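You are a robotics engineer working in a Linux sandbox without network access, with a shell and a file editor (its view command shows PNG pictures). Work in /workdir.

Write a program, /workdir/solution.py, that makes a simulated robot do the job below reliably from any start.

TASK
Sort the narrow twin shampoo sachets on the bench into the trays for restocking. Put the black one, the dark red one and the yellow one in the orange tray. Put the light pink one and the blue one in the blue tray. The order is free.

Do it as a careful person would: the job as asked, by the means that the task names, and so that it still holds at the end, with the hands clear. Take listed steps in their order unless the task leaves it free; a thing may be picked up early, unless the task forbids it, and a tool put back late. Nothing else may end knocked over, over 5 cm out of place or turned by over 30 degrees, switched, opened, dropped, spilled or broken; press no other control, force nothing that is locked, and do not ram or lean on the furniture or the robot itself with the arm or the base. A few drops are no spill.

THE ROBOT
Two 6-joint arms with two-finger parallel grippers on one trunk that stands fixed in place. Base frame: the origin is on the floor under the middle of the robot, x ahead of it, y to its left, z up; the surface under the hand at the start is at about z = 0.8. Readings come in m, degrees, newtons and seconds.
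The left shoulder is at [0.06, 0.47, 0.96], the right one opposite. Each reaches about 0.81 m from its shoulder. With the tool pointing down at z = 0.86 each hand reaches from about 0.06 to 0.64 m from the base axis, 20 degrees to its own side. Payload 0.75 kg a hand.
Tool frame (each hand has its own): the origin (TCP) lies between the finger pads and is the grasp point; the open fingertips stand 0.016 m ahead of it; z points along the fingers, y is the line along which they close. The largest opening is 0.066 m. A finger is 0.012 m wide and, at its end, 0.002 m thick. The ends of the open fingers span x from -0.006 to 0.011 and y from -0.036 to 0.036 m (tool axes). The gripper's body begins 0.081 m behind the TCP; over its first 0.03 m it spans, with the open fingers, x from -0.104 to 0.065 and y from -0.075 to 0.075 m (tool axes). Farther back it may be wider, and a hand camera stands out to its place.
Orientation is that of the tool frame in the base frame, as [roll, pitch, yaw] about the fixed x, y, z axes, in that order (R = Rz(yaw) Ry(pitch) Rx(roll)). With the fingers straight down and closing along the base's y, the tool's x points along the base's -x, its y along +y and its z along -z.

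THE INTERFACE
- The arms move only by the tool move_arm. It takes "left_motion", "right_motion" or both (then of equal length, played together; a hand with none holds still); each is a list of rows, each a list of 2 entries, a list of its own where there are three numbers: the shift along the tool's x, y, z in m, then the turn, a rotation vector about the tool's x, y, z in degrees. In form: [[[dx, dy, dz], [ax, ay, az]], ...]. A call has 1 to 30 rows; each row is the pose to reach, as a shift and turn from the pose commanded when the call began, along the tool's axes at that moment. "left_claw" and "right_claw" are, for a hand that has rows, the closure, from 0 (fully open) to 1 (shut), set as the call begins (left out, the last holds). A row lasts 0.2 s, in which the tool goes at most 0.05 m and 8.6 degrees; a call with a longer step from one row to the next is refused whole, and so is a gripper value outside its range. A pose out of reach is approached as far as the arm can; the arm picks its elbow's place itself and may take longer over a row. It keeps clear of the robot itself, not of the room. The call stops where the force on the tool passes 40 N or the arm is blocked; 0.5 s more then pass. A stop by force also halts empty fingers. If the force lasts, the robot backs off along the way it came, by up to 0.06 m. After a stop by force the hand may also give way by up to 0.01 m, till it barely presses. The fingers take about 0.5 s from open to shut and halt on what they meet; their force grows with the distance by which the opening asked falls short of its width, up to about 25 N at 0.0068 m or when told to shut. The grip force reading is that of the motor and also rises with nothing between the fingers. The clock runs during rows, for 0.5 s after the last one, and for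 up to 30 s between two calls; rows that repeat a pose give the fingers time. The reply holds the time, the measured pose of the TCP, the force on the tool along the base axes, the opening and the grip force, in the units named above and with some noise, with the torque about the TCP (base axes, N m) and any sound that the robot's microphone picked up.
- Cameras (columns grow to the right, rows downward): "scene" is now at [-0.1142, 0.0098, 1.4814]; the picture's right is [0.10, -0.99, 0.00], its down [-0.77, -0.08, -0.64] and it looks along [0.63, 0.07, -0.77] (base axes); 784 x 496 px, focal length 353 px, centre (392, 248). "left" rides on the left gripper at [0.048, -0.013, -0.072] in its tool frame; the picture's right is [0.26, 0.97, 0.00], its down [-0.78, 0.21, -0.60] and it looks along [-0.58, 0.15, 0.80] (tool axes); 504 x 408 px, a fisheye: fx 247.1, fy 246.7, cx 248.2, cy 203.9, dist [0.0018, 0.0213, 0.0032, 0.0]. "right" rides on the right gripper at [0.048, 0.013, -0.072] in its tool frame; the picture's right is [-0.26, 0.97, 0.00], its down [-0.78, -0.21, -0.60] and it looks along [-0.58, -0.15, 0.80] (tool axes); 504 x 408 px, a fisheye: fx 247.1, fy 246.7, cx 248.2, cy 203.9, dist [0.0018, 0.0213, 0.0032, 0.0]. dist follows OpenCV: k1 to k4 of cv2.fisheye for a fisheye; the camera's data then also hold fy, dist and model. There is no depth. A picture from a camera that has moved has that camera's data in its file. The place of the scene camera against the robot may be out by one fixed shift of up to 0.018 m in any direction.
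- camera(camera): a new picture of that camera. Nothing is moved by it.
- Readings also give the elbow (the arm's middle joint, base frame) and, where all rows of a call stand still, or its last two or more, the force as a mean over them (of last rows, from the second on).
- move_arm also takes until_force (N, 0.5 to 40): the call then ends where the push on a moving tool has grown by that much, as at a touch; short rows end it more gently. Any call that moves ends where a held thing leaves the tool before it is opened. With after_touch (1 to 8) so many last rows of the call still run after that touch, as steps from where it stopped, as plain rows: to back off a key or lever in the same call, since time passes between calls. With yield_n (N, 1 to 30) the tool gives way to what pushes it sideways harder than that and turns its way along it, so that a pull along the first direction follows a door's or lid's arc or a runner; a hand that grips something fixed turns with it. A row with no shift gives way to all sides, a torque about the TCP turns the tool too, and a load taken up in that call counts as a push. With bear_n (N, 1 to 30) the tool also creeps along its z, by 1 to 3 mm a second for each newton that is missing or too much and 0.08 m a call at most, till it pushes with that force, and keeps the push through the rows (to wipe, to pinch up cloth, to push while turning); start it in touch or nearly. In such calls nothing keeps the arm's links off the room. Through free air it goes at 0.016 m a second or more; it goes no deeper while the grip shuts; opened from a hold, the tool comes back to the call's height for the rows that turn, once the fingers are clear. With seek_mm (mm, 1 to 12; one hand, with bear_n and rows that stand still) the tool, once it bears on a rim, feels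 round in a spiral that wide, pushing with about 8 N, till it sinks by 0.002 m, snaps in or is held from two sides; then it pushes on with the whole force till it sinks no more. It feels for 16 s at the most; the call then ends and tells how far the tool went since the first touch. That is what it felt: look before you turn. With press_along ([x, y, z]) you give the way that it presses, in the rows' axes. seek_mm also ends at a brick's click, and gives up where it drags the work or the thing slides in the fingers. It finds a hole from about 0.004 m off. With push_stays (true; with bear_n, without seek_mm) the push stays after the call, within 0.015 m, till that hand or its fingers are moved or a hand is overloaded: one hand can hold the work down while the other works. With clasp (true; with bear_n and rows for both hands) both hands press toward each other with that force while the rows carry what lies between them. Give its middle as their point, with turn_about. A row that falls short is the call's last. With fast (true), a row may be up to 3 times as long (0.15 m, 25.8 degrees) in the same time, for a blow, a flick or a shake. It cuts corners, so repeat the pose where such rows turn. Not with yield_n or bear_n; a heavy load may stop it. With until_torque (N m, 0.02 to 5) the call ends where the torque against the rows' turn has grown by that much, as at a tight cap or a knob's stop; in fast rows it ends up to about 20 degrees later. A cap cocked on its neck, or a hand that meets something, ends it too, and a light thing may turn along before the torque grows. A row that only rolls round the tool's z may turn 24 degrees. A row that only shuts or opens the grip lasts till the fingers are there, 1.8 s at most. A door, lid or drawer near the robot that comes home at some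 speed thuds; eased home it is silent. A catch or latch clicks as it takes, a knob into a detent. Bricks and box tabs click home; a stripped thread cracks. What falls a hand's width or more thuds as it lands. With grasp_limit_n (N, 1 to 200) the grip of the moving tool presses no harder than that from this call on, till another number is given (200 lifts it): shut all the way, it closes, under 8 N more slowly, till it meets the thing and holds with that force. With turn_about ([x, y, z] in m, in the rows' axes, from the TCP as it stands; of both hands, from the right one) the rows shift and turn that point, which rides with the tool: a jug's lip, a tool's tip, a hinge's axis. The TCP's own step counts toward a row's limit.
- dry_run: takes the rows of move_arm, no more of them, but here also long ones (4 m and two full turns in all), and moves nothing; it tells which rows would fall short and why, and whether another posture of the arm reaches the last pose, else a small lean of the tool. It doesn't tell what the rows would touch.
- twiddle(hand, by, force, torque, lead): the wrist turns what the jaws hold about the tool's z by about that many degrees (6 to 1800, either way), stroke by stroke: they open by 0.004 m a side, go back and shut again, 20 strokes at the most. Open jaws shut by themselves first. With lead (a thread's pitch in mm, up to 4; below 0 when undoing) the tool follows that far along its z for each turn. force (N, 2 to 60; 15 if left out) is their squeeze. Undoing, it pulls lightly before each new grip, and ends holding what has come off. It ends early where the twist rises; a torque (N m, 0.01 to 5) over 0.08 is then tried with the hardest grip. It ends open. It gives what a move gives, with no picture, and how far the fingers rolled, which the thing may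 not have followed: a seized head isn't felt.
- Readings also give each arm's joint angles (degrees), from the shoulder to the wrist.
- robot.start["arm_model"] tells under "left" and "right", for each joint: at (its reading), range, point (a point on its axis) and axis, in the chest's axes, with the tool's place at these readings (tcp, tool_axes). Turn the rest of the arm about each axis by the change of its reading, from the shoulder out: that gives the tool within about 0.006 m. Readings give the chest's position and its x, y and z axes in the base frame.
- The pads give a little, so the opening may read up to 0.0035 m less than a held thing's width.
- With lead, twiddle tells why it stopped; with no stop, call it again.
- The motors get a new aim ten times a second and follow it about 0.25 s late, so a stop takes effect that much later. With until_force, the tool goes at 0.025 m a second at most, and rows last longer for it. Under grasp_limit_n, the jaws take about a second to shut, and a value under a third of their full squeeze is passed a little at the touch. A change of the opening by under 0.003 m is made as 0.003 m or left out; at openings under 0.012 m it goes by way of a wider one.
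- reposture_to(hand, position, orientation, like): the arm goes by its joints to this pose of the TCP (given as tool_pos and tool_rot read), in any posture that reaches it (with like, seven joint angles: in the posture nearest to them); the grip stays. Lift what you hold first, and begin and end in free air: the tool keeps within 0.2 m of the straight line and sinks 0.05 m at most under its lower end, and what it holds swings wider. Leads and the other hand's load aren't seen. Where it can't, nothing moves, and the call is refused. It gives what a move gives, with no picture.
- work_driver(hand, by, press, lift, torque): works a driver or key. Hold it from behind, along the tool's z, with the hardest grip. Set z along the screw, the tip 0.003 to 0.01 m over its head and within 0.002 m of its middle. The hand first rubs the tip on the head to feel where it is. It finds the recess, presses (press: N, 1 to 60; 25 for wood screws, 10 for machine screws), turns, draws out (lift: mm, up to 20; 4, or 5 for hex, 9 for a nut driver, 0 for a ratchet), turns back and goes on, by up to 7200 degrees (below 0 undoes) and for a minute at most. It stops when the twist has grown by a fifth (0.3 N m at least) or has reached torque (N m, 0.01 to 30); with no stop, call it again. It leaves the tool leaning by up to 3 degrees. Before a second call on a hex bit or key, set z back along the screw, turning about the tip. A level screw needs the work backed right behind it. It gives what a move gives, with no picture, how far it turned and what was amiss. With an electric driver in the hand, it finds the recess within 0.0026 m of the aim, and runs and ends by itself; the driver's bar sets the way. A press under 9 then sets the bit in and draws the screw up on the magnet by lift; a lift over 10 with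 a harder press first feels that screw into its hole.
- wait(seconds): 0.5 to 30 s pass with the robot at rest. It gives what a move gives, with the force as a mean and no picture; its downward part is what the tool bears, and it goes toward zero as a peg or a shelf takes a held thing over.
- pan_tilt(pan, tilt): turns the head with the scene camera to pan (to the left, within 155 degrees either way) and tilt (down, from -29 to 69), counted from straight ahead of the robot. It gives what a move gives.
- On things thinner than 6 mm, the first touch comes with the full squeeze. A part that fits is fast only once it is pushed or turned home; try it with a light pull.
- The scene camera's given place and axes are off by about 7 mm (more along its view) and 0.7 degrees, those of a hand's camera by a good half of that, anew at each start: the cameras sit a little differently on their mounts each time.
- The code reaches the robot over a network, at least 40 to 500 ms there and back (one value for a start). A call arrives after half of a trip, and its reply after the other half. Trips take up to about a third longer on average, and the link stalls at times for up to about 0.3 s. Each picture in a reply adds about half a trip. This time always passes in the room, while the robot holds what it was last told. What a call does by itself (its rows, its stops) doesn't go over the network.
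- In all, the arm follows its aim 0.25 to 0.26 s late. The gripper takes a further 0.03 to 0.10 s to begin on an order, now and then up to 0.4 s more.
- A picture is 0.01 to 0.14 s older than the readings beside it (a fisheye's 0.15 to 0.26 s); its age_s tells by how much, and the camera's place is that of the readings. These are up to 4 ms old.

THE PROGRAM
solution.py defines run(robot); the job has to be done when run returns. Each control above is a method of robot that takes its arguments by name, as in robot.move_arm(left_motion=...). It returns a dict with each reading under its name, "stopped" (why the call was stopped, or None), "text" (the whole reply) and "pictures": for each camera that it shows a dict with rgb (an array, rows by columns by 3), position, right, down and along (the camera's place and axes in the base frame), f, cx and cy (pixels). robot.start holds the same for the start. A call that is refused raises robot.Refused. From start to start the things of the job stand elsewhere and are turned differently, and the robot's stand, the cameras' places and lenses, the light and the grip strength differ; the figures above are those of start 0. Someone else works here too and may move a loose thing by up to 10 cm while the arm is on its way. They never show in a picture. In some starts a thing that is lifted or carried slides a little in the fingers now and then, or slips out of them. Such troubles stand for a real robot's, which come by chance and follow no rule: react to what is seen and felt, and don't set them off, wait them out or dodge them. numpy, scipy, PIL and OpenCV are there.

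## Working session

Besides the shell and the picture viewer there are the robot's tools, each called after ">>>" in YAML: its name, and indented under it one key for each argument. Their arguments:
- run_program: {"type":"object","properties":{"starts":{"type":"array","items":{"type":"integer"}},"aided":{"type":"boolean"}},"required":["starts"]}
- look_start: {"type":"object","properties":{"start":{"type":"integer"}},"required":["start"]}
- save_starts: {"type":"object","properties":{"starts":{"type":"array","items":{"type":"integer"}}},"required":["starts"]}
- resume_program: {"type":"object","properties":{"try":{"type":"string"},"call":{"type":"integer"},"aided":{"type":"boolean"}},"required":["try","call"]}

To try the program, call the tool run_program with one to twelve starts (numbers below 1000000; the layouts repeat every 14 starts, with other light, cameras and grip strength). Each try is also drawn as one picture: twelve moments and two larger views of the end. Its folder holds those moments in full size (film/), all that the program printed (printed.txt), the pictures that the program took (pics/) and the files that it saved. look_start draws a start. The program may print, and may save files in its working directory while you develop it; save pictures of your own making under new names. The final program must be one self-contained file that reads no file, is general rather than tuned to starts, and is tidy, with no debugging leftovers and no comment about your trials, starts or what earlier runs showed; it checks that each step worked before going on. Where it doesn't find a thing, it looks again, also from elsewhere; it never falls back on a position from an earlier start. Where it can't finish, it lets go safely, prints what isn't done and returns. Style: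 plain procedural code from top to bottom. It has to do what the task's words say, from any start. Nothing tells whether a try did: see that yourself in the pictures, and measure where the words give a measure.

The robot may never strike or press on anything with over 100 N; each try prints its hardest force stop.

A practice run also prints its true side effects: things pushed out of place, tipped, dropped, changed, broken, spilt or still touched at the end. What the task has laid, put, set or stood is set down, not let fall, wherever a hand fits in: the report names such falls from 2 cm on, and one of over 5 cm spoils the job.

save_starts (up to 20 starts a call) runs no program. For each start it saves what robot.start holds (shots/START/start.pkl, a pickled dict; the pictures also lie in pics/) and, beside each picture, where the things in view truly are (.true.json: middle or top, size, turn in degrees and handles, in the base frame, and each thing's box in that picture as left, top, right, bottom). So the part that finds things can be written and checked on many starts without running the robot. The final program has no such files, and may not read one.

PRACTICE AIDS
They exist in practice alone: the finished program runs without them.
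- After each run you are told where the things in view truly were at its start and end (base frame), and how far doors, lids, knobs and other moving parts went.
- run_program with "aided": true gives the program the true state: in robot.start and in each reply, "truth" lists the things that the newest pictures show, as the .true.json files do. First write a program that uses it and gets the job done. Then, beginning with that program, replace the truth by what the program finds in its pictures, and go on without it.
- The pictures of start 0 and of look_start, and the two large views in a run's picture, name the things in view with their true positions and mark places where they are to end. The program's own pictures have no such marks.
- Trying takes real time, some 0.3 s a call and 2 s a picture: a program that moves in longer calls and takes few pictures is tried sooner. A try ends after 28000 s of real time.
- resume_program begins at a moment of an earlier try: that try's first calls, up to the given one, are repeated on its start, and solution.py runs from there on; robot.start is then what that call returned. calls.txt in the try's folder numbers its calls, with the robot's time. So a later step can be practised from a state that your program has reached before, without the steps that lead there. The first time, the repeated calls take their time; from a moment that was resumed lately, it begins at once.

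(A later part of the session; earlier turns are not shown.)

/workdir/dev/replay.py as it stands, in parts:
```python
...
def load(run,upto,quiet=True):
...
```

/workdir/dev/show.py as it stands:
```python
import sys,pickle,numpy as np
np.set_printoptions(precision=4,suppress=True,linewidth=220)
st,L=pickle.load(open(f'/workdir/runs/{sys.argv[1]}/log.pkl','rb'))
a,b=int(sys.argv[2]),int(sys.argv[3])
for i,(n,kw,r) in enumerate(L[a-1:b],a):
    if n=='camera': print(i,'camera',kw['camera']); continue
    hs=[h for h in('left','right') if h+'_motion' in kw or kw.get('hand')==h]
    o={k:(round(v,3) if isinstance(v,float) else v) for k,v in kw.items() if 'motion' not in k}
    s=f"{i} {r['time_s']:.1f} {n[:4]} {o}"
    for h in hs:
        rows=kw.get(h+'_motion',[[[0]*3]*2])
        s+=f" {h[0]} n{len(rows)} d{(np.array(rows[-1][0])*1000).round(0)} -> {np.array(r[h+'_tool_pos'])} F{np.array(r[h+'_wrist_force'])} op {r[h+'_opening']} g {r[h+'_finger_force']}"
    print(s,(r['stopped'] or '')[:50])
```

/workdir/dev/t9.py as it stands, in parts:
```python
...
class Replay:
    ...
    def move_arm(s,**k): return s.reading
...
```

View /workdir/my/a.png

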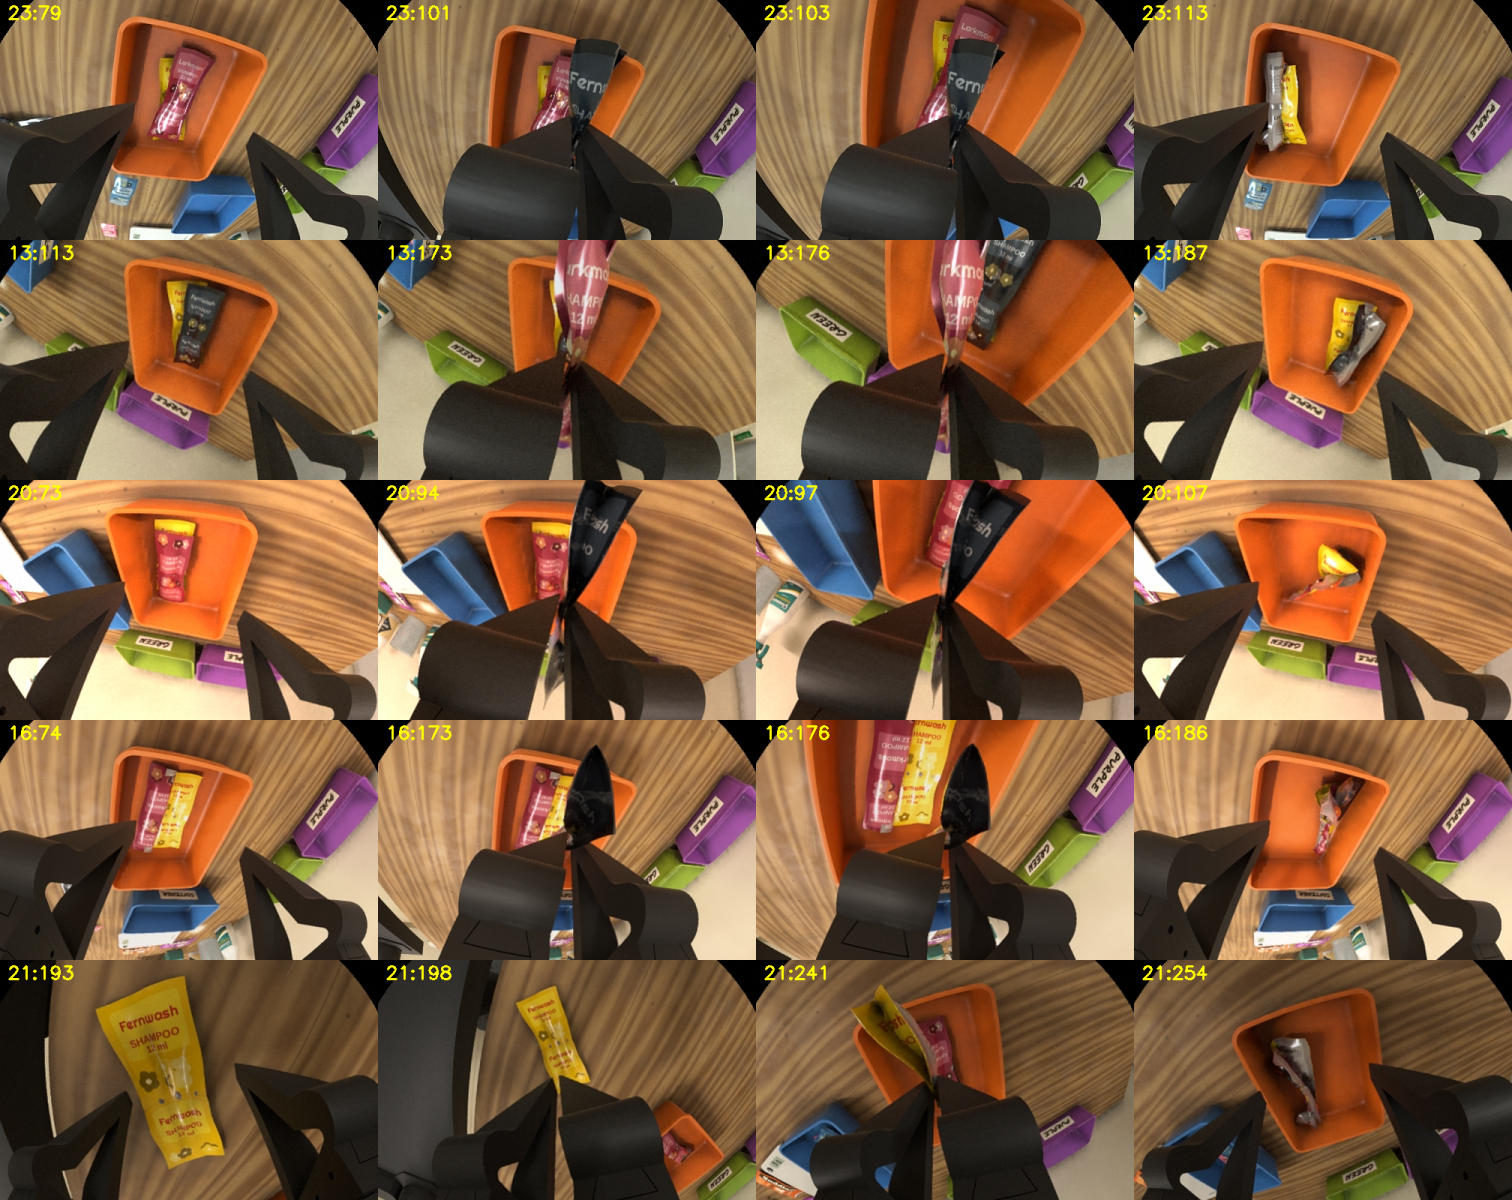

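```bash
cd /workdir/dev; cat > pile.py <<'E'
import sys,pickle,numpy as np
np.set_printoptions(precision=0,suppress=True,linewidth=220)
def shape(t):
    if 'corners' not in t: return 'fresh'
    c=np.array(t['corners']); s=np.sort(np.linalg.norm(c-np.roll(c,1,0),axis=1))*1000
    return f"({1000*t['centre'][0]:.0f},{1000*t['centre'][1]:.0f}) {s[0]:.0f}/{s[1]:.0f}x{s[2]:.0f} z{1000*(t['centre'][2]-0.8):.0f} top{1000*(t['top_z']-0.8):.0f} c{np.round(1000*(c[:,2]-0.8))}"
for a in sys.argv[1:]:
    run,lo,hi=a.split(':'); st,L=pickle.load(open(f'/workdir/runs/{run}/log.pkl','rb'))
    for i in range(int(lo),int(hi)+1):
        n,kw,r=L[i-1]
        if n=='camera': continue
        h='left' if 'left_motion' in kw else 'right'; p=np.array(r[h+'_tool_pos'])
        print(run[9:],i,'z%.0f op%.0f'%(1000*(p[2]-0.8),1000*r[h+'_opening']),' | '.join(shape(t) for t in r['truth'] if t['name'].startswith('sham') and np.hypot(*(t['centre'][:2]-p[:2]))<0.12))
E
python3 pile.py 012_start23:102:112 012_start20:96:106 012_start13:175:186
```

```text
23 102 z119 op4 (530,83) 48/48x143 z15 top22 c[ 9. 13. 13. 12.] | (506,70) 26/45x133 z106 top121 c[103. 113.  92.  86.] | (528,74) 47/48x132 z9 top17 c[ 7.  6. 10.  9.]
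23 104 z118 op4 (530,83) 48/48x143 z15 top22 c[ 9. 13. 13. 12.] | (511,65) 27/44x133 z105 top120 c[101. 112.  91.  86.] | (528,74) 47/48x132 z9 top17 c[ 7.  6. 10.  9.]
23 105 z77 op4 (530,83) 48/48x143 z15 top22 c[ 9. 13. 13. 12.] | (507,68) 26/45x133 z63 top80 c[62. 74. 47. 39.] | (528,74) 47/48x132 z9 top17 c[ 7.  6. 10.  9.]
23 106 z49 op4 (530,83) 48/49x143 z15 top22 c[ 9. 13. 12. 12.] | (508,67) 26/44x135 z36 top53 c[35. 47. 22. 14.] | (528,74) 47/48x132 z9 top17 c[ 8.  6. 10.  8.]
23 107 z48 op54 (528,82) 45/49x141 z17 top24 c[14. 17. 13.  9.] | (508,67) 43/43x137 z17 top34 c[25. 13.  8. 32.] | (526,72) 49/49x129 z10 top18 c[10.  9.  8. 14.]
23 108 z48 op54 (528,82) 48/48x132 z20 top45 c[24.  7. 10. 42.] | (512,69) 32/42x117 z20 top43 c[22. 21.  8. 30.] | (527,71) 40/48x123 z13 top25 c[ 8. 12. 13.  9.]
23 109 z96 op54 (525,83) 28/37x135 z21 top49 c[29. 15. 13. 48.] | (514,70) 19/27x129 z17 top35 c[10. 23. 28. 18.] | (529,72) 33/45x125 z12 top22 c[ 8. 13. 14. 12.]
23 110 z120 op54 (495,86) 21/37x135 z20 top45 c[ 9. 15. 17. 43.] | (491,70) 26/30x118 z15 top25 c[10. 16. 14. 20.] | (505,76) 27/49x129 z13 top23 c[11.  6. 17.  8.]
23 111 z121 op66 (488,83) 26/27x141 z21 top35 c[17. 16. 28. 30.] | (486,68) 26/30x119 z16 top27 c[10. 17.  8. 18.] | (500,72) 25/42x129 z20 top34 c[24. 17. 12. 15.]
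23 112 z170 op66 (493,82) 21/27x140 z20 top37 c[13. 25. 30. 34.] | (489,68) 24/25x119 z15 top25 c[ 9. 16. 10. 19.] | (505,72) 22/41x131 z15 top25 c[12. 19. 12. 11.]
20 96 z121 op4 (633,102) 48/48x142 z14 top24 c[ 5. 13. 13.  8.] | (631,129) 16/21x134 z116 top156 c[133. 128. 101.  95.] | (613,104) 49/49x132 z8 top15 c[7. 7. 9. 8.]
20 98 z121 op4 (633,102) 48/48x142 z14 top24 c[ 5. 13. 13.  8.] | (630,126) 15/21x134 z116 top157 c[133. 128. 101.  95.] | (613,104) 49/49x132 z8 top15 c[7. 7. 9. 8.]
20 99 z84 op4 (633,102) 48/48x142 z14 top24 c[ 5. 13. 13.  8.] | (625,125) 16/22x135 z78 top113 c[89. 85. 69. 62.] | (613,104) 49/49x132 z8 top15 c[7. 7. 9. 8.]
20 100 z55 op4 (633,102) 48/48x142 z14 top24 c[ 5. 13. 13.  8.] | (627,121) 15/23x136 z49 top83 c[59. 55. 42. 35.] | (613,104) 49/49x132 z8 top15 c[7. 7. 9. 8.]
20 101 z54 op54 (635,117) 34/49x142 z24 top49 c[10. 10. 47. 39.] | (634,129) 26/43x135 z16 top42 c[12. 10. 40. 17.] | (616,113) 32/49x131 z13 top23 c[15.  8. 10. 13.]
20 102 z54 op54 (640,127) 26/46x135 z25 top62 c[14. 29. 59. 16.] | (640,137) 12/18x125 z19 top52 c[13.  7. 12.  5.] | (621,134) 14/49x125 z17 top38 c[14. 33.  8.  6.]
20 103 z91 op54 (632,121) 26/47x136 z24 top64 c[10. 24. 62. 12.] | (634,129) 11/44x129 z17 top44 c[ 9. 42.  8. 11.] | (615,131) 12/49x129 z18 top37 c[10. 31.  9.  5.]
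20 104 z119 op54 (619,110) 28/47x136 z23 top58 c[11. 31. 55.  7.] | (625,119) 7/11x131 z19 top51 c[12. 12.  7. 12.] | (606,122) 14/51x124 z19 top43 c[11. 40. 10. 17.]
20 105 z120 op66 (620,105) 28/48x134 z21 top52 c[12. 39. 47.  6.] | (625,115) 4/13x133 z20 top58 c[15. 14. 15.  9.] | (607,119) 14/50x126 z19 top52 c[12. 50.  8.  5.]
20 106 z162 op66 (627,134) 11/50x118 z20 top46 c[ 7. 43. 30.  8.]
13 175 z119 op4 (674,217) 25/47x131 z113 top131 c[128. 127.  89.  92.] | (666,215) 42/43x142 z14 top23 c[13. 10. 11. 13.] | (665,203) 48/48x132 z9 top19 c[ 9.  6.  6. 11.]
13 177 z120 op4 (676,216) 26/46x131 z115 top132 c[130. 128.  91.  95.] | (666,215) 42/43x142 z14 top23 c[13. 10. 11. 13.] | (665,203) 48/48x132 z9 top19 c[ 9.  6.  6. 11.]
13 178 z120 op4 (675,214) 24/48x131 z114 top132 c[129. 127.  91.  95.] | (666,215) 42/43x142 z14 top23 c[13. 10. 11. 13.] | (665,203) 48/48x132 z9 top19 c[ 9.  6.  6. 11.]
13 179 z87 op4 (669,215) 24/47x131 z79 top93 c[87. 88. 61. 63.] | (666,215) 42/43x142 z14 top23 c[13. 10. 11. 13.] | (665,203) 48/48x132 z9 top19 c[ 9.  6.  6. 11.]
13 180 z54 op4 (670,213) 24/47x130 z46 top60 c[52. 54. 30. 31.] | (666,215) 42/43x142 z14 top22 c[12.  9. 10. 13.] | (665,203) 48/48x131 z9 top19 c[ 9.  6.  6. 11.]
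13 181 z53 op54 (676,216) 41/42x140 z21 top36 c[31. 11. 11. 34.] | (668,213) 42/44x141 z14 top27 c[23.  9.  8. 21.] | (667,201) 47/48x132 z9 top18 c[7. 9. 7. 8.]
13 182 z52 op54 (681,231) 26/34x143 z23 top45 c[38. 44. 11. 14.] | (673,226) 23/34x140 z16 top27 c[12. 16. 17. 20.] | (668,218) 33/48x133 z11 top21 c[12. 13. 14. 11.]
13 183 z94 op54 (684,228) 27/36x141 z17 top34 c[32. 18. 10. 13.] | (675,220) 18/33x141 z17 top30 c[10. 12. 14. 26.] | (670,212) 40/48x130 z12 top24 c[21. 12. 10. 15.]
13 184 z120 op54 (685,231) 28/33x142 z15 top31 c[29. 16. 12.  8.] | (676,224) 19/31x140 z15 top30 c[11. 10. 20. 25.] | (672,215) 42/48x130 z11 top20 c[12. 13. 10. 11.]
13 185 z120 op66 (687,240) 28/32x140 z13 top27 c[22. 15. 13.  6.] | (678,234) 19/29x139 z15 top30 c[10. 10. 20. 26.] | (674,225) 35/48x130 z11 top21 c[11.  9.  9. 11.]
13 186 z163 op66 (675,261) 28/32x141 z15 top28 c[ 8. 25. 17.  7.] | (668,251) 18/35x139 z14 top29 c[25.  8.  8. 15.] | (668,243) 34/48x132 z11 top21 c[10.  6.  7. 10.]
```

```bash
cd /workdir/dev; cat > rel.py <<'E'
import sys,pickle,glob,numpy as np
np.set_printoptions(precision=0,suppress=True,linewidth=250)
def dims(t):
    c=np.array(t['corners']); s=np.sort(np.linalg.norm(c-np.roll(c,1,0),axis=1))*1000; return s
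def near(r,p): return [t for t in r['truth'] if t['name'].startswith('sham') and 'corners' in t and np.hypot(*(t['centre'][:2]-p[:2]))<0.1]
for f in sorted(glob.glob(f'/workdir/runs/{sys.argv[1]}*/log.pkl')):
    st,L=pickle.load(open(f,'rb')); run=f.split('/')[-2]
    for i,(n,kw,r) in enumerate(L):
        h='left' if 'left_motion' in kw else 'right'
        if n=='move_arm' and h+'_claw' in kw and r[h+'_opening']>0.007:
            j=i-1
            while L[j][0]!='move_arm': j-=1
            b=L[j][2]; p=np.array(b[h+'_tool_pos'])
            if b[h+'_opening']>0.007 or p[0]<0.45 or 'truth' not in b: continue
            T=sorted(near(b,p),key=lambda t:t['centre'][2])
            if len(T)<2: continue
            k=i
            while k<len(L)-1 and L[k][0]!='camera': k+=1
            A=near(L[k][2],p); held=T[-1]; c=1000*(np.array(held['corners'])[:,2]-0.8)
            bad=min(dims(t)[0] for t in A)<36
            print(run[4:],i+1,'n',len(T),'TANGLE' if bad else '      ','tcp %.0f'%(1000*(p[2]-.8)),'held z%.0f'%(1000*(held['centre'][2]-.8)),c,dims(held)[:2],'pile top %.0f'%max(1000*(t['top_z']-.8) for t in T[:-1]),'off %.0f'%(1000*np.hypot(*(np.subtract(held['centre'],T[-2]['centre']))[:2])),'after',[f"{dims(t)[0]:.0f}@{1000*(t['centre'][2]-.8):.0f}" for t in A])
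E
python3 rel.py 012
```

```text
start13 107 n 2        tcp 43 held z30 [30. 47. 31. 27.] [12. 19.] pile top 19 off 9 after ['42@14', '48@9']
start13 143 n 2        tcp 48 held z37 [55. 37. 30. 27.] [40. 40.] pile top 13 off 8 after ['48@8', '48@14']
start13 181 n 3 TANGLE tcp 54 held z46 [52. 54. 30. 31.] [24. 47.] pile top 22 off 4 after ['28@14', '19@14', '34@11']
start16 68 n 2 TANGLE tcp 46 held z42 [32. 56. 35. 33.] [18. 27.] pile top 18 off 8 after ['33@11', '47@8']
start16 143 n 2        tcp 48 held z43 [71. 31.  9. 50.] [28. 40.] pile top 16 off 30 after ['48@9', '44@13']
start16 180 n 3 TANGLE tcp 52 held z35 [26. 49. 58. 23.] [16. 22.] pile top 18 off 24 after ['11@26', '19@22', '20@16']
start18 74 n 2        tcp 44 held z40 [46. 58. 31. 13.] [23. 32.] pile top 16 off 12 after ['48@11', '48@9']
start18 142 n 2        tcp 52 held z32 [30.  7. 32. 53.] [24. 43.] pile top 18 off 2 after ['42@14', '47@9']
start18 179 n 3        tcp 55 held z46 [41. 49. 45. 32.] [25. 36.] pile top 23 off 23 after ['47@15', '42@14', '48@8']
start20 67 n 2        tcp 43 held z45 [46. 12. 29. 65.] [28. 37.] pile top 19 off 16 after ['48@14', '49@8']
start20 101 n 3 TANGLE tcp 55 held z49 [59. 55. 42. 35.] [15. 23.] pile top 24 off 20 after ['7@24', '12@14', '12@19']
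start20 170 n 2        tcp 45 held z36 [61. 66. 23.  9.] [41. 46.] pile top 16 off 11 after ['44@15', '46@9']
start21 77 n 2        tcp 39 held z28 [ 9. 30. 36. 28.] [37. 38.] pile top 13 off 20 after ['46@12', '47@8']
start21 144 n 2 TANGLE tcp 45 held z33 [ 8. 60. 57. 17.] [14. 32.] pile top 17 off 9 after ['34@16', '43@8']
start21 211 n 2 TANGLE tcp 43 held z15 [ 9.  9. 10.  7.] [34. 41.] pile top 16 off 15 after ['35@15', '43@9']
start21 248 n 3 TANGLE tcp 47 held z36 [28. 52. 46. 47.] [19. 26.] pile top 24 off 11 after ['21@23', '28@17', '14@21']
start22 65 n 2        tcp 45 held z43 [50. 37. 18. 36.] [28. 42.] pile top 14 off 13 after ['48@8', '47@11']
start22 136 n 2        tcp 47 held z35 [45. 21. 25. 54.] [42. 44.] pile top 15 off 8 after ['47@9', '42@13']
start22 168 n 3 TANGLE tcp 51 held z42 [66. 18. 25. 68.] [19. 49.] pile top 20 off 4 after ['7@15', '6@19', '41@21']
start23 73 n 2        tcp 33 held z24 [34. 28. 18. 49.] [22. 48.] pile top 18 off 10 after ['48@15', '47@9']
start23 107 n 3 TANGLE tcp 49 held z36 [35. 47. 22. 14.] [26. 44.] pile top 22 off 27 after ['21@22', '25@16', '19@20']
start23 176 n 2        tcp 51 held z46 [51. 49. 59. 41.] [14. 25.] pile top 15 off 11 after ['47@9', '47@13']
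start25 65 n 2        tcp 42 held z31 [57. 32. 23. 32.] [37. 49.] pile top 13 off 4 after ['48@8', '48@14']
start25 99 n 3        tcp 50 held z36 [65. 21. 39. 42.] [35. 37.] pile top 25 off 5 after ['48@8', '43@18', '47@13']
start25 168 n 2 TANGLE tcp 54 held z42 [26. 13. 54. 47.] [14. 24.] pile top 16 off 4 after ['34@12', '48@8']
```

```bash
cd /workdir/dev; cat > e7.py <<'E'
import numpy as np
from scipy.spatial.transform import Rotation
def shape(t):
    if 'corners' not in t: return 'fresh'
    c=np.array(t['corners']); s=np.sort(np.linalg.norm(c-np.roll(c,1,0),axis=1))*1000
    return f"({1000*t['centre'][0]:.0f},{1000*t['centre'][1]:.0f}) {s[0]:.0f}/{s[1]:.0f} z{1000*(t['centre'][2]-0.8):.0f} top{1000*(t['top_z']-0.8):.0f} c{np.int32(1000*(c[:,2]-0.8))}"
def run(robot):
    r=robot.start
    h='left' if r['left_opening']<0.02 else 'right'
    p0=np.array(r[h+'_tool_pos'])
    def show(tag):
        p=np.array(r[h+'_tool_pos'])
        print(tag,'z%.0f op%.0f F%.0f'%(1000*(p[2]-0.8),1000*r[h+'_opening'],r[h+'_wrist_force'][2]),' | '.join(shape(t) for t in r.get('truth',[]) if t['name'].startswith('sham') and np.hypot(*(t['centre'][:2]-p0[:2]))<0.1))
    def go(d,n,**k):
        nonlocal r
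        A=Rotation.from_euler('xyz',r[h+'_tool_rot'],degrees=True).as_matrix()
        r=robot.move_arm(**{h+'_motion':[[(np.array(d)@A*min(1,(i+1)/n)).tolist(),[0,0,0]] for i in range(n+1)]},**k)
    def jaw(w,**k):
        nonlocal r
        r=robot.move_arm(**{h+'_motion':[[[0,0,0],[0,0,0]]],h+'_claw':1-w/0.066},**k)
    show('start')
    if DOWN: go([0,0,-DOWN],4); show('down')
    for w in STAGES:
        jaw(w); show('jaw')
    go([0,0,0.05],5); show('up')
    r=robot.wait(seconds=3); show('end')
E
(cat e7.py; echo "DOWN=0; STAGES=(0.012,0.016,0.020,0.025,0.031,0.038,0.046,0.054)") > ../solution.py
```

```text
(no output)
```

>>> resume_program:
  try: "012_start13"
  call: 180
  aided: true

```text
start 13: the program ran to its end; ended at 311 s after 10 calls; force stops 0; side effects: none; picture: runs/013_start13/film.png
truly, at the start (base frame, m): shampoo twin sachet middle [0.39, -0.101, 0.808], turned -87.0 degrees; softener tray middle [0.594, -0.107, 0.83], turned 162.0 degrees; shampoo twin sachet middle [0.261, 0.225, 0.809], turned -6.0 degrees; orange powder tray middle [0.667, 0.218, 0.83], turned -163.0 degrees; shampoo twin sachet middle [0.247, -0.192, 0.808], turned 152.0 degrees; shampoo twin sachet middle [0.371, 0.047, 0.809], turned 74.0 degrees; shampoo twin sachet middle [0.543, 0.417, 0.808], turned 67.0 degrees; kitchen scale tare button middle [0.514, -0.39, 0.819], slid to -0.0 (shut 0.0, open 0.002); kitchen scale middle [0.6, -0.335, 0.809], turned -90.0 degrees
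truly, at the end (base frame, m): shampoo twin sachet middle [0.597, -0.105, 0.808]; softener tray middle [0.594, -0.107, 0.83], turned 162.0 degrees; shampoo twin sachet middle [0.676, 0.227, 0.816]; orange powder tray middle [0.667, 0.218, 0.83], turned -163.0 degrees; shampoo twin sachet middle [0.596, -0.098, 0.814]; shampoo twin sachet middle [0.673, 0.214, 0.822]; shampoo twin sachet middle [0.673, 0.209, 0.815]; purple powder tray middle [0.915, 0.257, 0.83], turned -90.0 degrees; green powder tray middle [0.915, 0.039, 0.83], turned -90.0 degrees; left bench drawer middle [0.407, 0.263, 0.664], slid to 0.0 (shut 0.0, open 0.33); kitchen scale tare button middle [0.514, -0.39, 0.819], slid to -0.0 (shut 0.0, open 0.002)
truly, parts that move: kitchen scale tare button slides from 0 (shut) to 2 (open) mm: -0 at the start, -0 to -0 on the way, -0 at the end; spray bottle trigger turns from 0 (shut) to 20 (open) degrees: -0 at the start, -0 to -0 on the way, -0 at the end; left bench drawer slides from 0 (shut) to 330 (open) mm: 0 at the start, 0 to 0 on the way, 0 at the end
start z54 op4 F2 (670,213) 24/47 z46 top60 c[51 53 29 30] | (666,215) 42/43 z14 top22 c[12  9 10 12] | (665,203) 48/48 z9 top19 c[ 9  6  6 11]
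jaw z52 op12 F-1 (669,220) 23/42 z45 top59 c[53 44 25 31] | (666,215) 43/43 z14 top23 c[12 12 10 12] | (664,203) 48/48 z9 top19 c[ 9  6  6 11]
jaw z51 op16 F-0 (670,221) 21/41 z43 top59 c[55 43 33 30] | (666,215) 43/43 z14 top23 c[12 12 12 12] | (665,203) 48/48 z9 top19 c[ 9  6  6 11]
jaw z51 op20 F-0 (670,219) 21/42 z43 top61 c[58 45 31 31] | (666,215) 43/43 z13 top23 c[12 12 10 12] | (664,203) 48/48 z9 top19 c[ 9  5  5 11]
jaw z51 op25 F2 (673,214) 39/40 z19 top29 c[14 12 12 17] | (666,215) 42/44 z12 top21 c[11 12  8 12] | (665,203) 47/48 z9 top18 c[ 7  8  6 11]
jaw z50 op31 F-1 (664,239) 39/41 z21 top42 c[23 10 12 39] | (658,235) 43/43 z15 top31 c[20  9  8 27] | (660,224) 48/49 z11 top21 c[12  8 12 10]
jaw z51 op38 F3 (673,228) 21/31 z22 top48 c[13 33 29 12] | (670,219) 17/24 z20 top50 c[31 12  7 12] | (674,206) 35/48 z16 top32 c[26  7 12  9]
jaw z50 op46 F-0 (679,219) 28/33 z14 top24 c[21  8 11 21] | (673,211) 9/33 z21 top44 c[17 42 19 17] | (675,200) 17/47 z14 top32 c[13 26 16  9]
jaw z50 op54 F-1 (680,218) 29/34 z15 top25 c[12 10  9 23] | (675,208) 8/18 z23 top46 c[18 32 24 26] | (675,201) 16/48 z14 top29 c[15  7 22  9]
up z82 op54 F-9 (679,222) 21/30 z13 top24 c[12 12 12 15] | (673,213) 8/25 z20 top49 c[14 12 32 15] | (674,205) 8/50 z13 top30 c[16 10 18  9]
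end z84 op54 F-7 (675,228) 21/23 z14 top25 c[12 11 16 20] | (671,216) 26/36 z20 top41 c[38 15 37 16] | (671,210) 13/48 z13 top23 c[15 15 18 11]
```

>>> resume_program:
  try: "012_start20"
  call: 100
  aided: true

```text
start 20: the program ran to its end; ended at 172 s after 10 calls; force stops 0; side effects: none; picture: runs/014_start20/film.png
truly, at the start (base frame, m): shampoo twin sachet middle [0.289, -0.119, 0.808], turned 53.0 degrees; softener tray middle [0.66, -0.076, 0.83], turned 14.0 degrees; shampoo twin sachet middle [0.286, 0.233, 0.809], turned -152.0 degrees; orange powder tray middle [0.618, 0.123, 0.83], turned 176.0 degrees; shampoo twin sachet middle [0.393, -0.307, 0.808], turned 63.0 degrees; shampoo twin sachet middle [0.411, 0.105, 0.809], turned 22.0 degrees; shampoo twin sachet middle [0.465, 0.357, 0.808], turned 103.0 degrees
truly, at the end (base frame, m): shampoo twin sachet middle [0.289, -0.119, 0.808], turned 53.0 degrees; softener tray middle [0.66, -0.076, 0.83], turned 14.0 degrees; shampoo twin sachet middle [0.611, 0.136, 0.821]; orange powder tray middle [0.618, 0.123, 0.83], turned 176.0 degrees; shampoo twin sachet middle [0.393, -0.307, 0.808], turned 63.0 degrees; shampoo twin sachet middle [0.609, 0.144, 0.815]; shampoo twin sachet middle [0.599, 0.127, 0.815]; green powder tray middle [0.915, 0.039, 0.83], turned -90.0 degrees; purple powder tray middle [0.915, 0.257, 0.83], turned -90.0 degrees; left bench drawer middle [0.407, 0.263, 0.664], slid to 0.0 (shut 0.0, open 0.33); kitchen scale tare button middle [0.514, -0.39, 0.819], slid to -0.0 (shut 0.0, open 0.002)
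truly, parts that move: left bench drawer slides from 0 (shut) to 330 (open) mm: 0 at the start, 0 to 0 on the way, 0 at the end; kitchen scale tare button slides from 0 (shut) to 2 (open) mm: -0 at the start, -0 to -0 on the way, -0 at the end
start z55 op4 F4 (633,102) 48/48 z14 top24 c[ 5 12 12  8] | (627,121) 15/23 z49 top83 c[58 54 41 34] | (613,104) 49/49 z8 top15 c[7 7 9 8]
jaw z54 op12 F-2 (633,102) 48/50 z19 top44 c[ 7 11 40 20] | (632,115) 28/44 z18 top48 c[15 12 45 19] | (613,103) 43/49 z10 top19 c[12 10 10  8]
jaw z54 op16 F-1 (631,101) 43/48 z19 top34 c[ 9 16 29 26] | (632,113) 23/25 z19 top53 c[12 12 15 27] | (613,103) 42/49 z13 top21 c[16 18 12  7]
jaw z54 op20 F-0 (629,109) 44/45 z20 top44 c[11 10 40 33] | (630,119) 20/36 z15 top30 c[22 14 12 17] | (613,108) 35/47 z14 top26 c[ 9 13 17 19]
jaw z54 op25 F-1 (637,98) 46/47 z19 top40 c[ 5 12 36 34] | (642,106) 18/19 z15 top30 c[14 16 14 12] | (622,101) 35/48 z13 top23 c[12 18 14 10]
jaw z55 op31 F-1 (639,102) 42/47 z19 top47 c[ 9  8 44 36] | (643,109) 20/30 z14 top29 c[21 19  9 13] | (624,105) 35/42 z13 top28 c[ 7 12 22 10]
jaw z55 op38 F-2 (636,94) 36/47 z20 top39 c[24 16 34 23] | (641,103) 8/33 z17 top37 c[24 13 16 24] | (623,100) 32/43 z14 top28 c[24 21 12  8]
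jaw z54 op46 F2 (632,82) 38/42 z20 top34 c[23 16 29 20] | (636,93) 19/29 z19 top36 c[32 11 17 23] | (618,85) 21/42 z15 top29 c[19 23 12  6]
jaw z54 op54 F-1 (632,86) 41/45 z18 top39 c[16 20 34  8] | (635,96) 13/36 z17 top35 c[22 11 23 16] | (618,90) 5/49 z14 top28 c[ 8 23 12 10]
up z79 op54 F-6 (631,101) 38/44 z21 top45 c[37 10 32 40] | (630,111) 12/42 z16 top41 c[11 14  9 36] | (617,99) 8/50 z15 top36 c[ 9  8 32 11]
end z81 op54 F-6 (611,137) 14/43 z21 top54 c[13 11 22 52] | (609,144) 12/40 z15 top36 c[11 12 12 28] | (600,127) 7/52 z16 top30 c[ 6  8 22 14]
```

>>> resume_program:
  try: "012_start23"
  call: 106
  aided: true

```text
start 23: the program ran to its end; ended at 195 s after 10 calls; force stops 0; side effects: none; picture: runs/015_start23/film.png
truly, at the start (base frame, m): shampoo twin sachet middle [0.463, -0.178, 0.808], turned 169.0 degrees; softener tray middle [0.67, -0.168, 0.83], turned 91.0 degrees; shampoo twin sachet middle [0.341, 0.224, 0.809], turned 55.0 degrees; orange powder tray middle [0.527, 0.079, 0.83], turned -90.0 degrees; shampoo twin sachet middle [0.418, -0.451, 0.808], turned 2.0 degrees; shampoo twin sachet middle [0.271, -0.009, 0.809], turned 93.0 degrees; shampoo twin sachet middle [0.419, 0.329, 0.808], turned 90.0 degrees
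truly, at the end (base frame, m): shampoo twin sachet middle [0.463, -0.178, 0.808], turned 169.0 degrees; softener tray middle [0.67, -0.168, 0.83], turned 91.0 degrees; shampoo twin sachet middle [0.509, 0.093, 0.82]; orange powder tray middle [0.527, 0.079, 0.83], turned -90.0 degrees; shampoo twin sachet middle [0.418, -0.451, 0.808], turned 2.0 degrees; shampoo twin sachet middle [0.502, 0.08, 0.813]; shampoo twin sachet middle [0.513, 0.083, 0.822]; left bench drawer middle [0.407, 0.163, 0.664], slid to 0.0 (shut 0.0, open 0.33); purple powder tray middle [0.915, 0.157, 0.83], turned -90.0 degrees; kitchen scale tare button middle [0.514, -0.49, 0.819], slid to -0.0 (shut 0.0, open 0.002); green powder tray middle [0.915, -0.061, 0.83], turned -90.0 degrees
truly, parts that move: left bench drawer slides from 0 (shut) to 330 (open) mm: 0 at the start, 0 to 0 on the way, 0 at the end; kitchen scale tare button slides from 0 (shut) to 2 (open) mm: -0 at the start, -0 to -0 on the way, -0 at the end
start z50 op4 F4 (530,83) 48/49 z15 top22 c[ 9 12 12 12] | (508,67) 26/44 z36 top53 c[34 46 21 13] | (528,74) 47/48 z9 top17 c[ 8  6 10  8]
jaw z46 op12 F1 (530,83) 48/49 z14 top22 c[ 9 12 11 12] | (509,68) 30/44 z33 top50 c[39 38 16 13] | (528,74) 47/48 z9 top17 c[ 8  6 10  8]
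jaw z45 op16 F-0 (530,83) 48/49 z14 top21 c[10 12 11 12] | (508,68) 33/44 z32 top50 c[42 43 11 13] | (528,74) 48/48 z9 top17 c[ 8  7 10  7]
jaw z44 op20 F4 (530,82) 48/49 z14 top21 c[11 12  9 12] | (509,67) 35/44 z31 top51 c[45 44  8 12] | (528,74) 48/48 z9 top17 c[ 8  7 10  6]
jaw z41 op26 F3 (530,83) 48/49 z14 top21 c[10 12  9 12] | (509,68) 37/44 z27 top43 c[38 37  8 14] | (528,74) 48/48 z9 top17 c[ 8  7 10  6]
jaw z41 op31 F1 (530,82) 48/49 z14 top21 c[11 12  8 12] | (509,68) 37/44 z21 top33 c[24 24  8 12] | (528,74) 48/48 z9 top17 c[ 8  7 10  6]
jaw z41 op38 F2 (530,83) 48/49 z14 top21 c[12 12  7 12] | (508,68) 41/44 z16 top25 c[21 15  8 18] | (527,74) 48/48 z8 top17 c[8 7 7 7]
jaw z41 op46 F2 (528,84) 47/49 z15 top22 c[12 15  7 12] | (506,69) 44/44 z17 top34 c[30 21  9 24] | (526,74) 47/48 z9 top17 c[ 7  6  9 11]
jaw z41 op54 F1 (527,82) 42/48 z17 top26 c[20 20  8 10] | (509,66) 32/45 z17 top39 c[31 26 19  7] | (527,73) 41/49 z11 top21 c[ 8  8  8 12]
up z73 op54 F-7 (521,82) 34/49 z18 top33 c[21 29  9 12] | (505,67) 19/37 z16 top33 c[10 12 24 11] | (523,73) 34/49 z11 top20 c[12 10  7 12]
end z76 op54 F-6 (509,93) 16/24 z21 top40 c[12 18 36 17] | (502,80) 25/40 z13 top23 c[ 7 13 10 13] | (512,83) 13/41 z23 top58 c[ 7 13 18 56]
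```

```bash
cd /workdir/dev; cat > crawl.py <<'E'
"""motion of the sachets in each tray over time (mm moved between looks 10 s apart)"""
import sys,pickle,glob,numpy as np
for f in sorted(glob.glob(f'/workdir/runs/{sys.argv[1]}*/log.pkl')):
    st,L=pickle.load(open(f,'rb')); run=f.split('/')[-2]
    for key in ('oran','soft'):
        out=[]; last=None; t=0; tl=-99
        for n,kw,r in L:
            t=r.get('time_s',t)
            tr=[x for x in r.get('truth',[]) if x['name'].startswith(key) and 'tray' in x['name']]
            if not tr or t-tl<12: continue
            T=[x for x in r['truth'] if x['name'].startswith('sham') and 'corners' in x and np.hypot(*np.subtract(x['centre'],tr[0]['centre'])[:2])<0.1 and x['centre'][2]<0.83]
            if not T: continue
            C=np.array([x['centre'] for x in T])
            if last is not None and len(last)==len(C): out.append(f"{len(C)}:{1000*np.abs(C-last).max():.0f}")
            last,tl=C,t
        print(run[4:],key,' '.join(o for o in out if o[0]!='1'))
E
python3 crawl.py 012; echo; python3 crawl.py 010; python3 -c "import mujoco" 
```

```text
start13 oran 2:0 2:0 2:0 2:0 2:0 2:0 2:0 2:0 3:41 3:4 3:0
start13 soft 2:0 2:0 2:0 2:0 2:0 2:0 2:0 2:0
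start16 oran 2:0 2:0 2:0 2:0 2:0 2:0 2:0 2:0 2:0 2:0 2:0 2:0 3:62 3:45
start16 soft 2:0 2:0 2:0 2:0 2:0 2:0
start18 oran 2:0 2:0 2:0
start18 soft 2:0 2:0 2:0 2:0 2:0 2:0 2:0 2:0 2:0 2:0 2:0
start20 oran 2:0 2:0 2:0 3:17 3:14 3:21 3:35 3:24 3:39 3:12 3:19 3:75 3:10
start20 soft 2:0 2:0
start21 oran 2:0 2:0 2:0 2:0 2:0 2:0 2:0 2:1 2:0 2:0 2:0 3:51 3:38 3:27
start21 soft 2:0 2:0 2:0 2:0 2:0 2:0 2:0 2:0 2:0 2:0 2:0 2:0 2:0 2:0 2:0 2:0 2:0 2:0 2:0 2:0 2:0 2:0 2:0
start22 oran 2:0 2:0
start22 soft 2:0 2:0 2:0 2:0 2:0 2:0 2:0 2:0 2:0 2:0 2:0 2:0 2:0
start23 oran 2:0 2:0 2:0 3:10 3:28 3:20 3:13 3:10 3:16 3:27 3:30 3:28 3:28 3:37
start23 soft 2:0 2:0 2:0
start25 oran 2:0 2:0 2:0 3:1 3:0 3:0 3:0 3:0 3:0 3:0 3:0 3:0 3:0 3:0 3:0
start25 soft 2:0 2:0 2:0

start12 oran 2:4 2:0 2:0 2:1 3:0 3:0 3:0 3:0
start12 soft 
start13 oran 2:0 2:0 2:0
start13 soft 2:1 2:0 2:0 2:0 2:0 2:0 2:0 2:0 2:0 2:0 2:0 2:0 2:0
start17 oran 2:0 2:0 2:0 2:0 2:0 3:0 3:0
start17 soft 2:4 2:0 2:0 2:0 2:0 2:0 2:0 2:0 2:0 2:0 2:0 2:0
start18 oran 
start18 soft 2:1 2:0 2:0 2:0 2:0 2:0
start19 oran 2:0 2:0 2:0 3:0
start19 soft 2:0 2:0 2:0 2:0 2:0 2:0 2:0 2:0 2:0 2:0 2:0 2:0 2:0 2:0
start22 oran 2:0 2:0
start22 soft 2:0 2:0 2:0 2:0 2:0 2:0 2:0 2:0 2:0 2:0 2:0 2:0 2:0 2:0 2:0 2:0 2:0 2:0 2:0
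start23 oran 2:0 2:0 2:0 2:0 2:0 2:0 2:0 2:0 2:0 2:0 2:0 2:0 2:0 2:0 2:0 2:0 2:0 2:0 2:0 2:0 2:0 2:0 2:0 2:0 2:0 2:0 2:0 2:0 2:0 2:0 2:0 2:0 2:0 2:0 2:0 2:0 2:0 2:0 2:0
start23 soft 2:0 2:0 2:0 2:0 2:0 2:0 2:0 2:0 2:0 2:0 2:0 2:0 2:0 2:0 2:0 2:0 2:0 2:0 2:0 2:0 2:0 2:0 2:0 2:0 2:0 2:0 2:0 2:0 2:0 2:0
start24 oran 2:0 2:0 2:0 2:0 2:0 2:0 2:0 2:0 2:0 2:0 2:0
start24 soft 2:0 2:0 2:0
```

```bash
cd /workdir/dev; python3 show.py 012_start21 187 197 | cut -c1-220; python3 show.py 012_start21 228 238 | cut -c1-220;  grep -h "at the touch" ../runs/012*/printed.txt ../runs/010*/printed.txt | sed 's/.*touch z //; s/,.*//' | sort -n | tr '\n' ' '; grep STOP ../runs/012_start18/printed.txt | cut -c1-150
```

```text
187 321.3 move {} r n2 d[-3. -4. 16.] -> [0.2772 0.0226 0.8439] F[2.3 5.3 4.8] op 0.0658 g 0.0 
188 camera right
189 323.4 move {} r n2 d[-17.  -1.   0.] -> [0.283  0.0044 0.8233] F[ 9.9 22.8 -5.1] op 0.0658 g 0.0 
190 324.6 move {} r n2 d[2. 5. 0.] -> [0.2849 0.0079 0.8232] F[ 9.2 21.2 -4.9] op 0.0658 g 0.1 
191 325.8 move {} r n2 d[-0.  1. -3.] -> [0.2869 0.009  0.826 ] F[ 9.4 22.4 -4.4] op 0.0658 g 0.0 
192 327.6 move {'bear_n': 4, 'press_along': [-0.0018153679066202967, -0.007041472426891782, 0.9999735607031941]} r n5 d[0 0 0] -> [0.2891 0.0128 0.8256] F[3.5 9.6 1.6] op 0.0658 g 0.1 
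193 camera right
194 329.8 move {} r n2 d[-0.  0. -3.] -> [0.2892 0.0124 0.8254] F[ 1.5  4.9 -1.6] op 0.0658 g 0.0 
195 331.7 move {'right_claw': 0.939} r n1 d[0 0 0] -> [0.2899 0.0122 0.8253] F[ 3.2  7.5 -1. ] op 0.0037 g 0.1 
196 333.7 move {} r n6 d[   0.   13. -124.] -> [0.2891 0.0104 0.9352] F[-0.7 -0.9 -9.4] op 0.0037 g 0.2 
197 334.9 move {} r n2 d[  1.   3. -15.] -> [0.2899 0.0129 0.9498] F[ 0.7  2.5 -7.3] op 0.0037 g 0.1 
228 383.0 move {} r n2 d[-16.   1.   0.] -> [0.2829 0.0096 0.8366] F[ 3.3 12.   1.2] op 0.066 g 0.1 
229 384.2 move {} r n2 d[-1.  3.  0.] -> [0.2861 0.0108 0.835 ] F[ 5.4 13.3  1.3] op 0.066 g 0.0 
230 385.4 move {} r n2 d[ 1. -1.  9.] -> [0.2873 0.0118 0.8324] F[1.2 2.9 3.1] op 0.066 g 0.2 
231 387.2 move {'bear_n': 4, 'press_along': [-0.0005396317691150534, -0.009517784941323174, 0.9999545592512513]} r n5 d[0 0 0] -> [0.2886 0.014  0.8232] F[1.1 4.6 5.6] op 0.066 g 0.1 
232 389.0 move {'bear_n': 4, 'press_along': [-0.0041894920414947716, -0.01828606908700693, 0.9998240184321334]} r n5 d[0 0 0] -> [0.2887 0.0147 0.817 ] F[-1.  -0.1 14.7] op 0.066 g 0.2 
233 390.9 move {'bear_n': 4, 'press_along': [-0.004159262255302022, -0.020023328723742673, 0.9997908615527111]} r n5 d[0 0 0] -> [0.2886 0.0146 0.8171] F[4.1 9.8 8.7] op 0.066 g 0.1 
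234 camera right
235 392.9 move {} r n2 d[-0.  0. -4.] -> [0.2885 0.0145 0.8171] F[4.6 6.1 3.3] op 0.0658 g 0.0 
236 394.9 move {'right_claw': 0.939} r n1 d[0 0 0] -> [0.2874 0.0138 0.817 ] F[ 3.5 10.9  5.4] op 0.0044 g 1.9 
237 396.9 move {} r n6 d[  -2.   12. -132.] -> [0.2867 0.0108 0.9284] F[-1.7 -1.5 -8.3] op 0.0043 g 1.7 
238 398.1 move {} r n2 d[  1.   4. -21.] -> [0.2871 0.0126 0.9492] F[-1.6 -1.  -9.1] op 0.0043 g 1.4 
0.8125 0.8139 0.8147 0.8147 0.8149 0.8149 0.8150 0.8150 0.8153 0.8155 0.8155 0.8156 0.8156 0.8156 0.8157 0.8157 0.8157 0.8157 0.8157 0.8158 0.8158 0.8158 0.8159 0.8159 0.8160 0.8160 0.8161 0.8161 0.8161 0.8161 0.8162 0.8162 0.8162 0.8163 0.8163 0.8163 0.8164 0.8165 0.8165 0.8165 0.8166 0.8166 0.8166 0.8166 0.8167 0.8168 0.8168 0.8168 0.8169 0.8169 0.8169 0.8169 0.8169 0.8169 0.8169 0.8170 0.8170 0.8170 0.8170 0.8171 0.8171 0.8171 0.8171 0.8171 0.8171 0.8171 0.8171 0.8173 0.8173 0.8173 0.8173 0.8173 0.8173 0.8173 0.8174 0.8174 0.8175 0.8176 0.8176 0.8177 0.8177 0.8177 0.8177 0.8177 0.8178 0.8178 0.8180 0.8183 0.8187 0.8198 0.8214 0.8237 0.8256    STOP 22 stopped in row 2 (right hand): the held thing left the tool; the commanded pose is now the measured one
   STOP 37 stopped in row 3 (right hand): the force on the tool passed its limit at 40 N (the readings are from after the stop); the commanded pose is
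   STOP 129 stopped in row 1 (left hand): the held thing left the tool; the commanded pose is now the measured one
```

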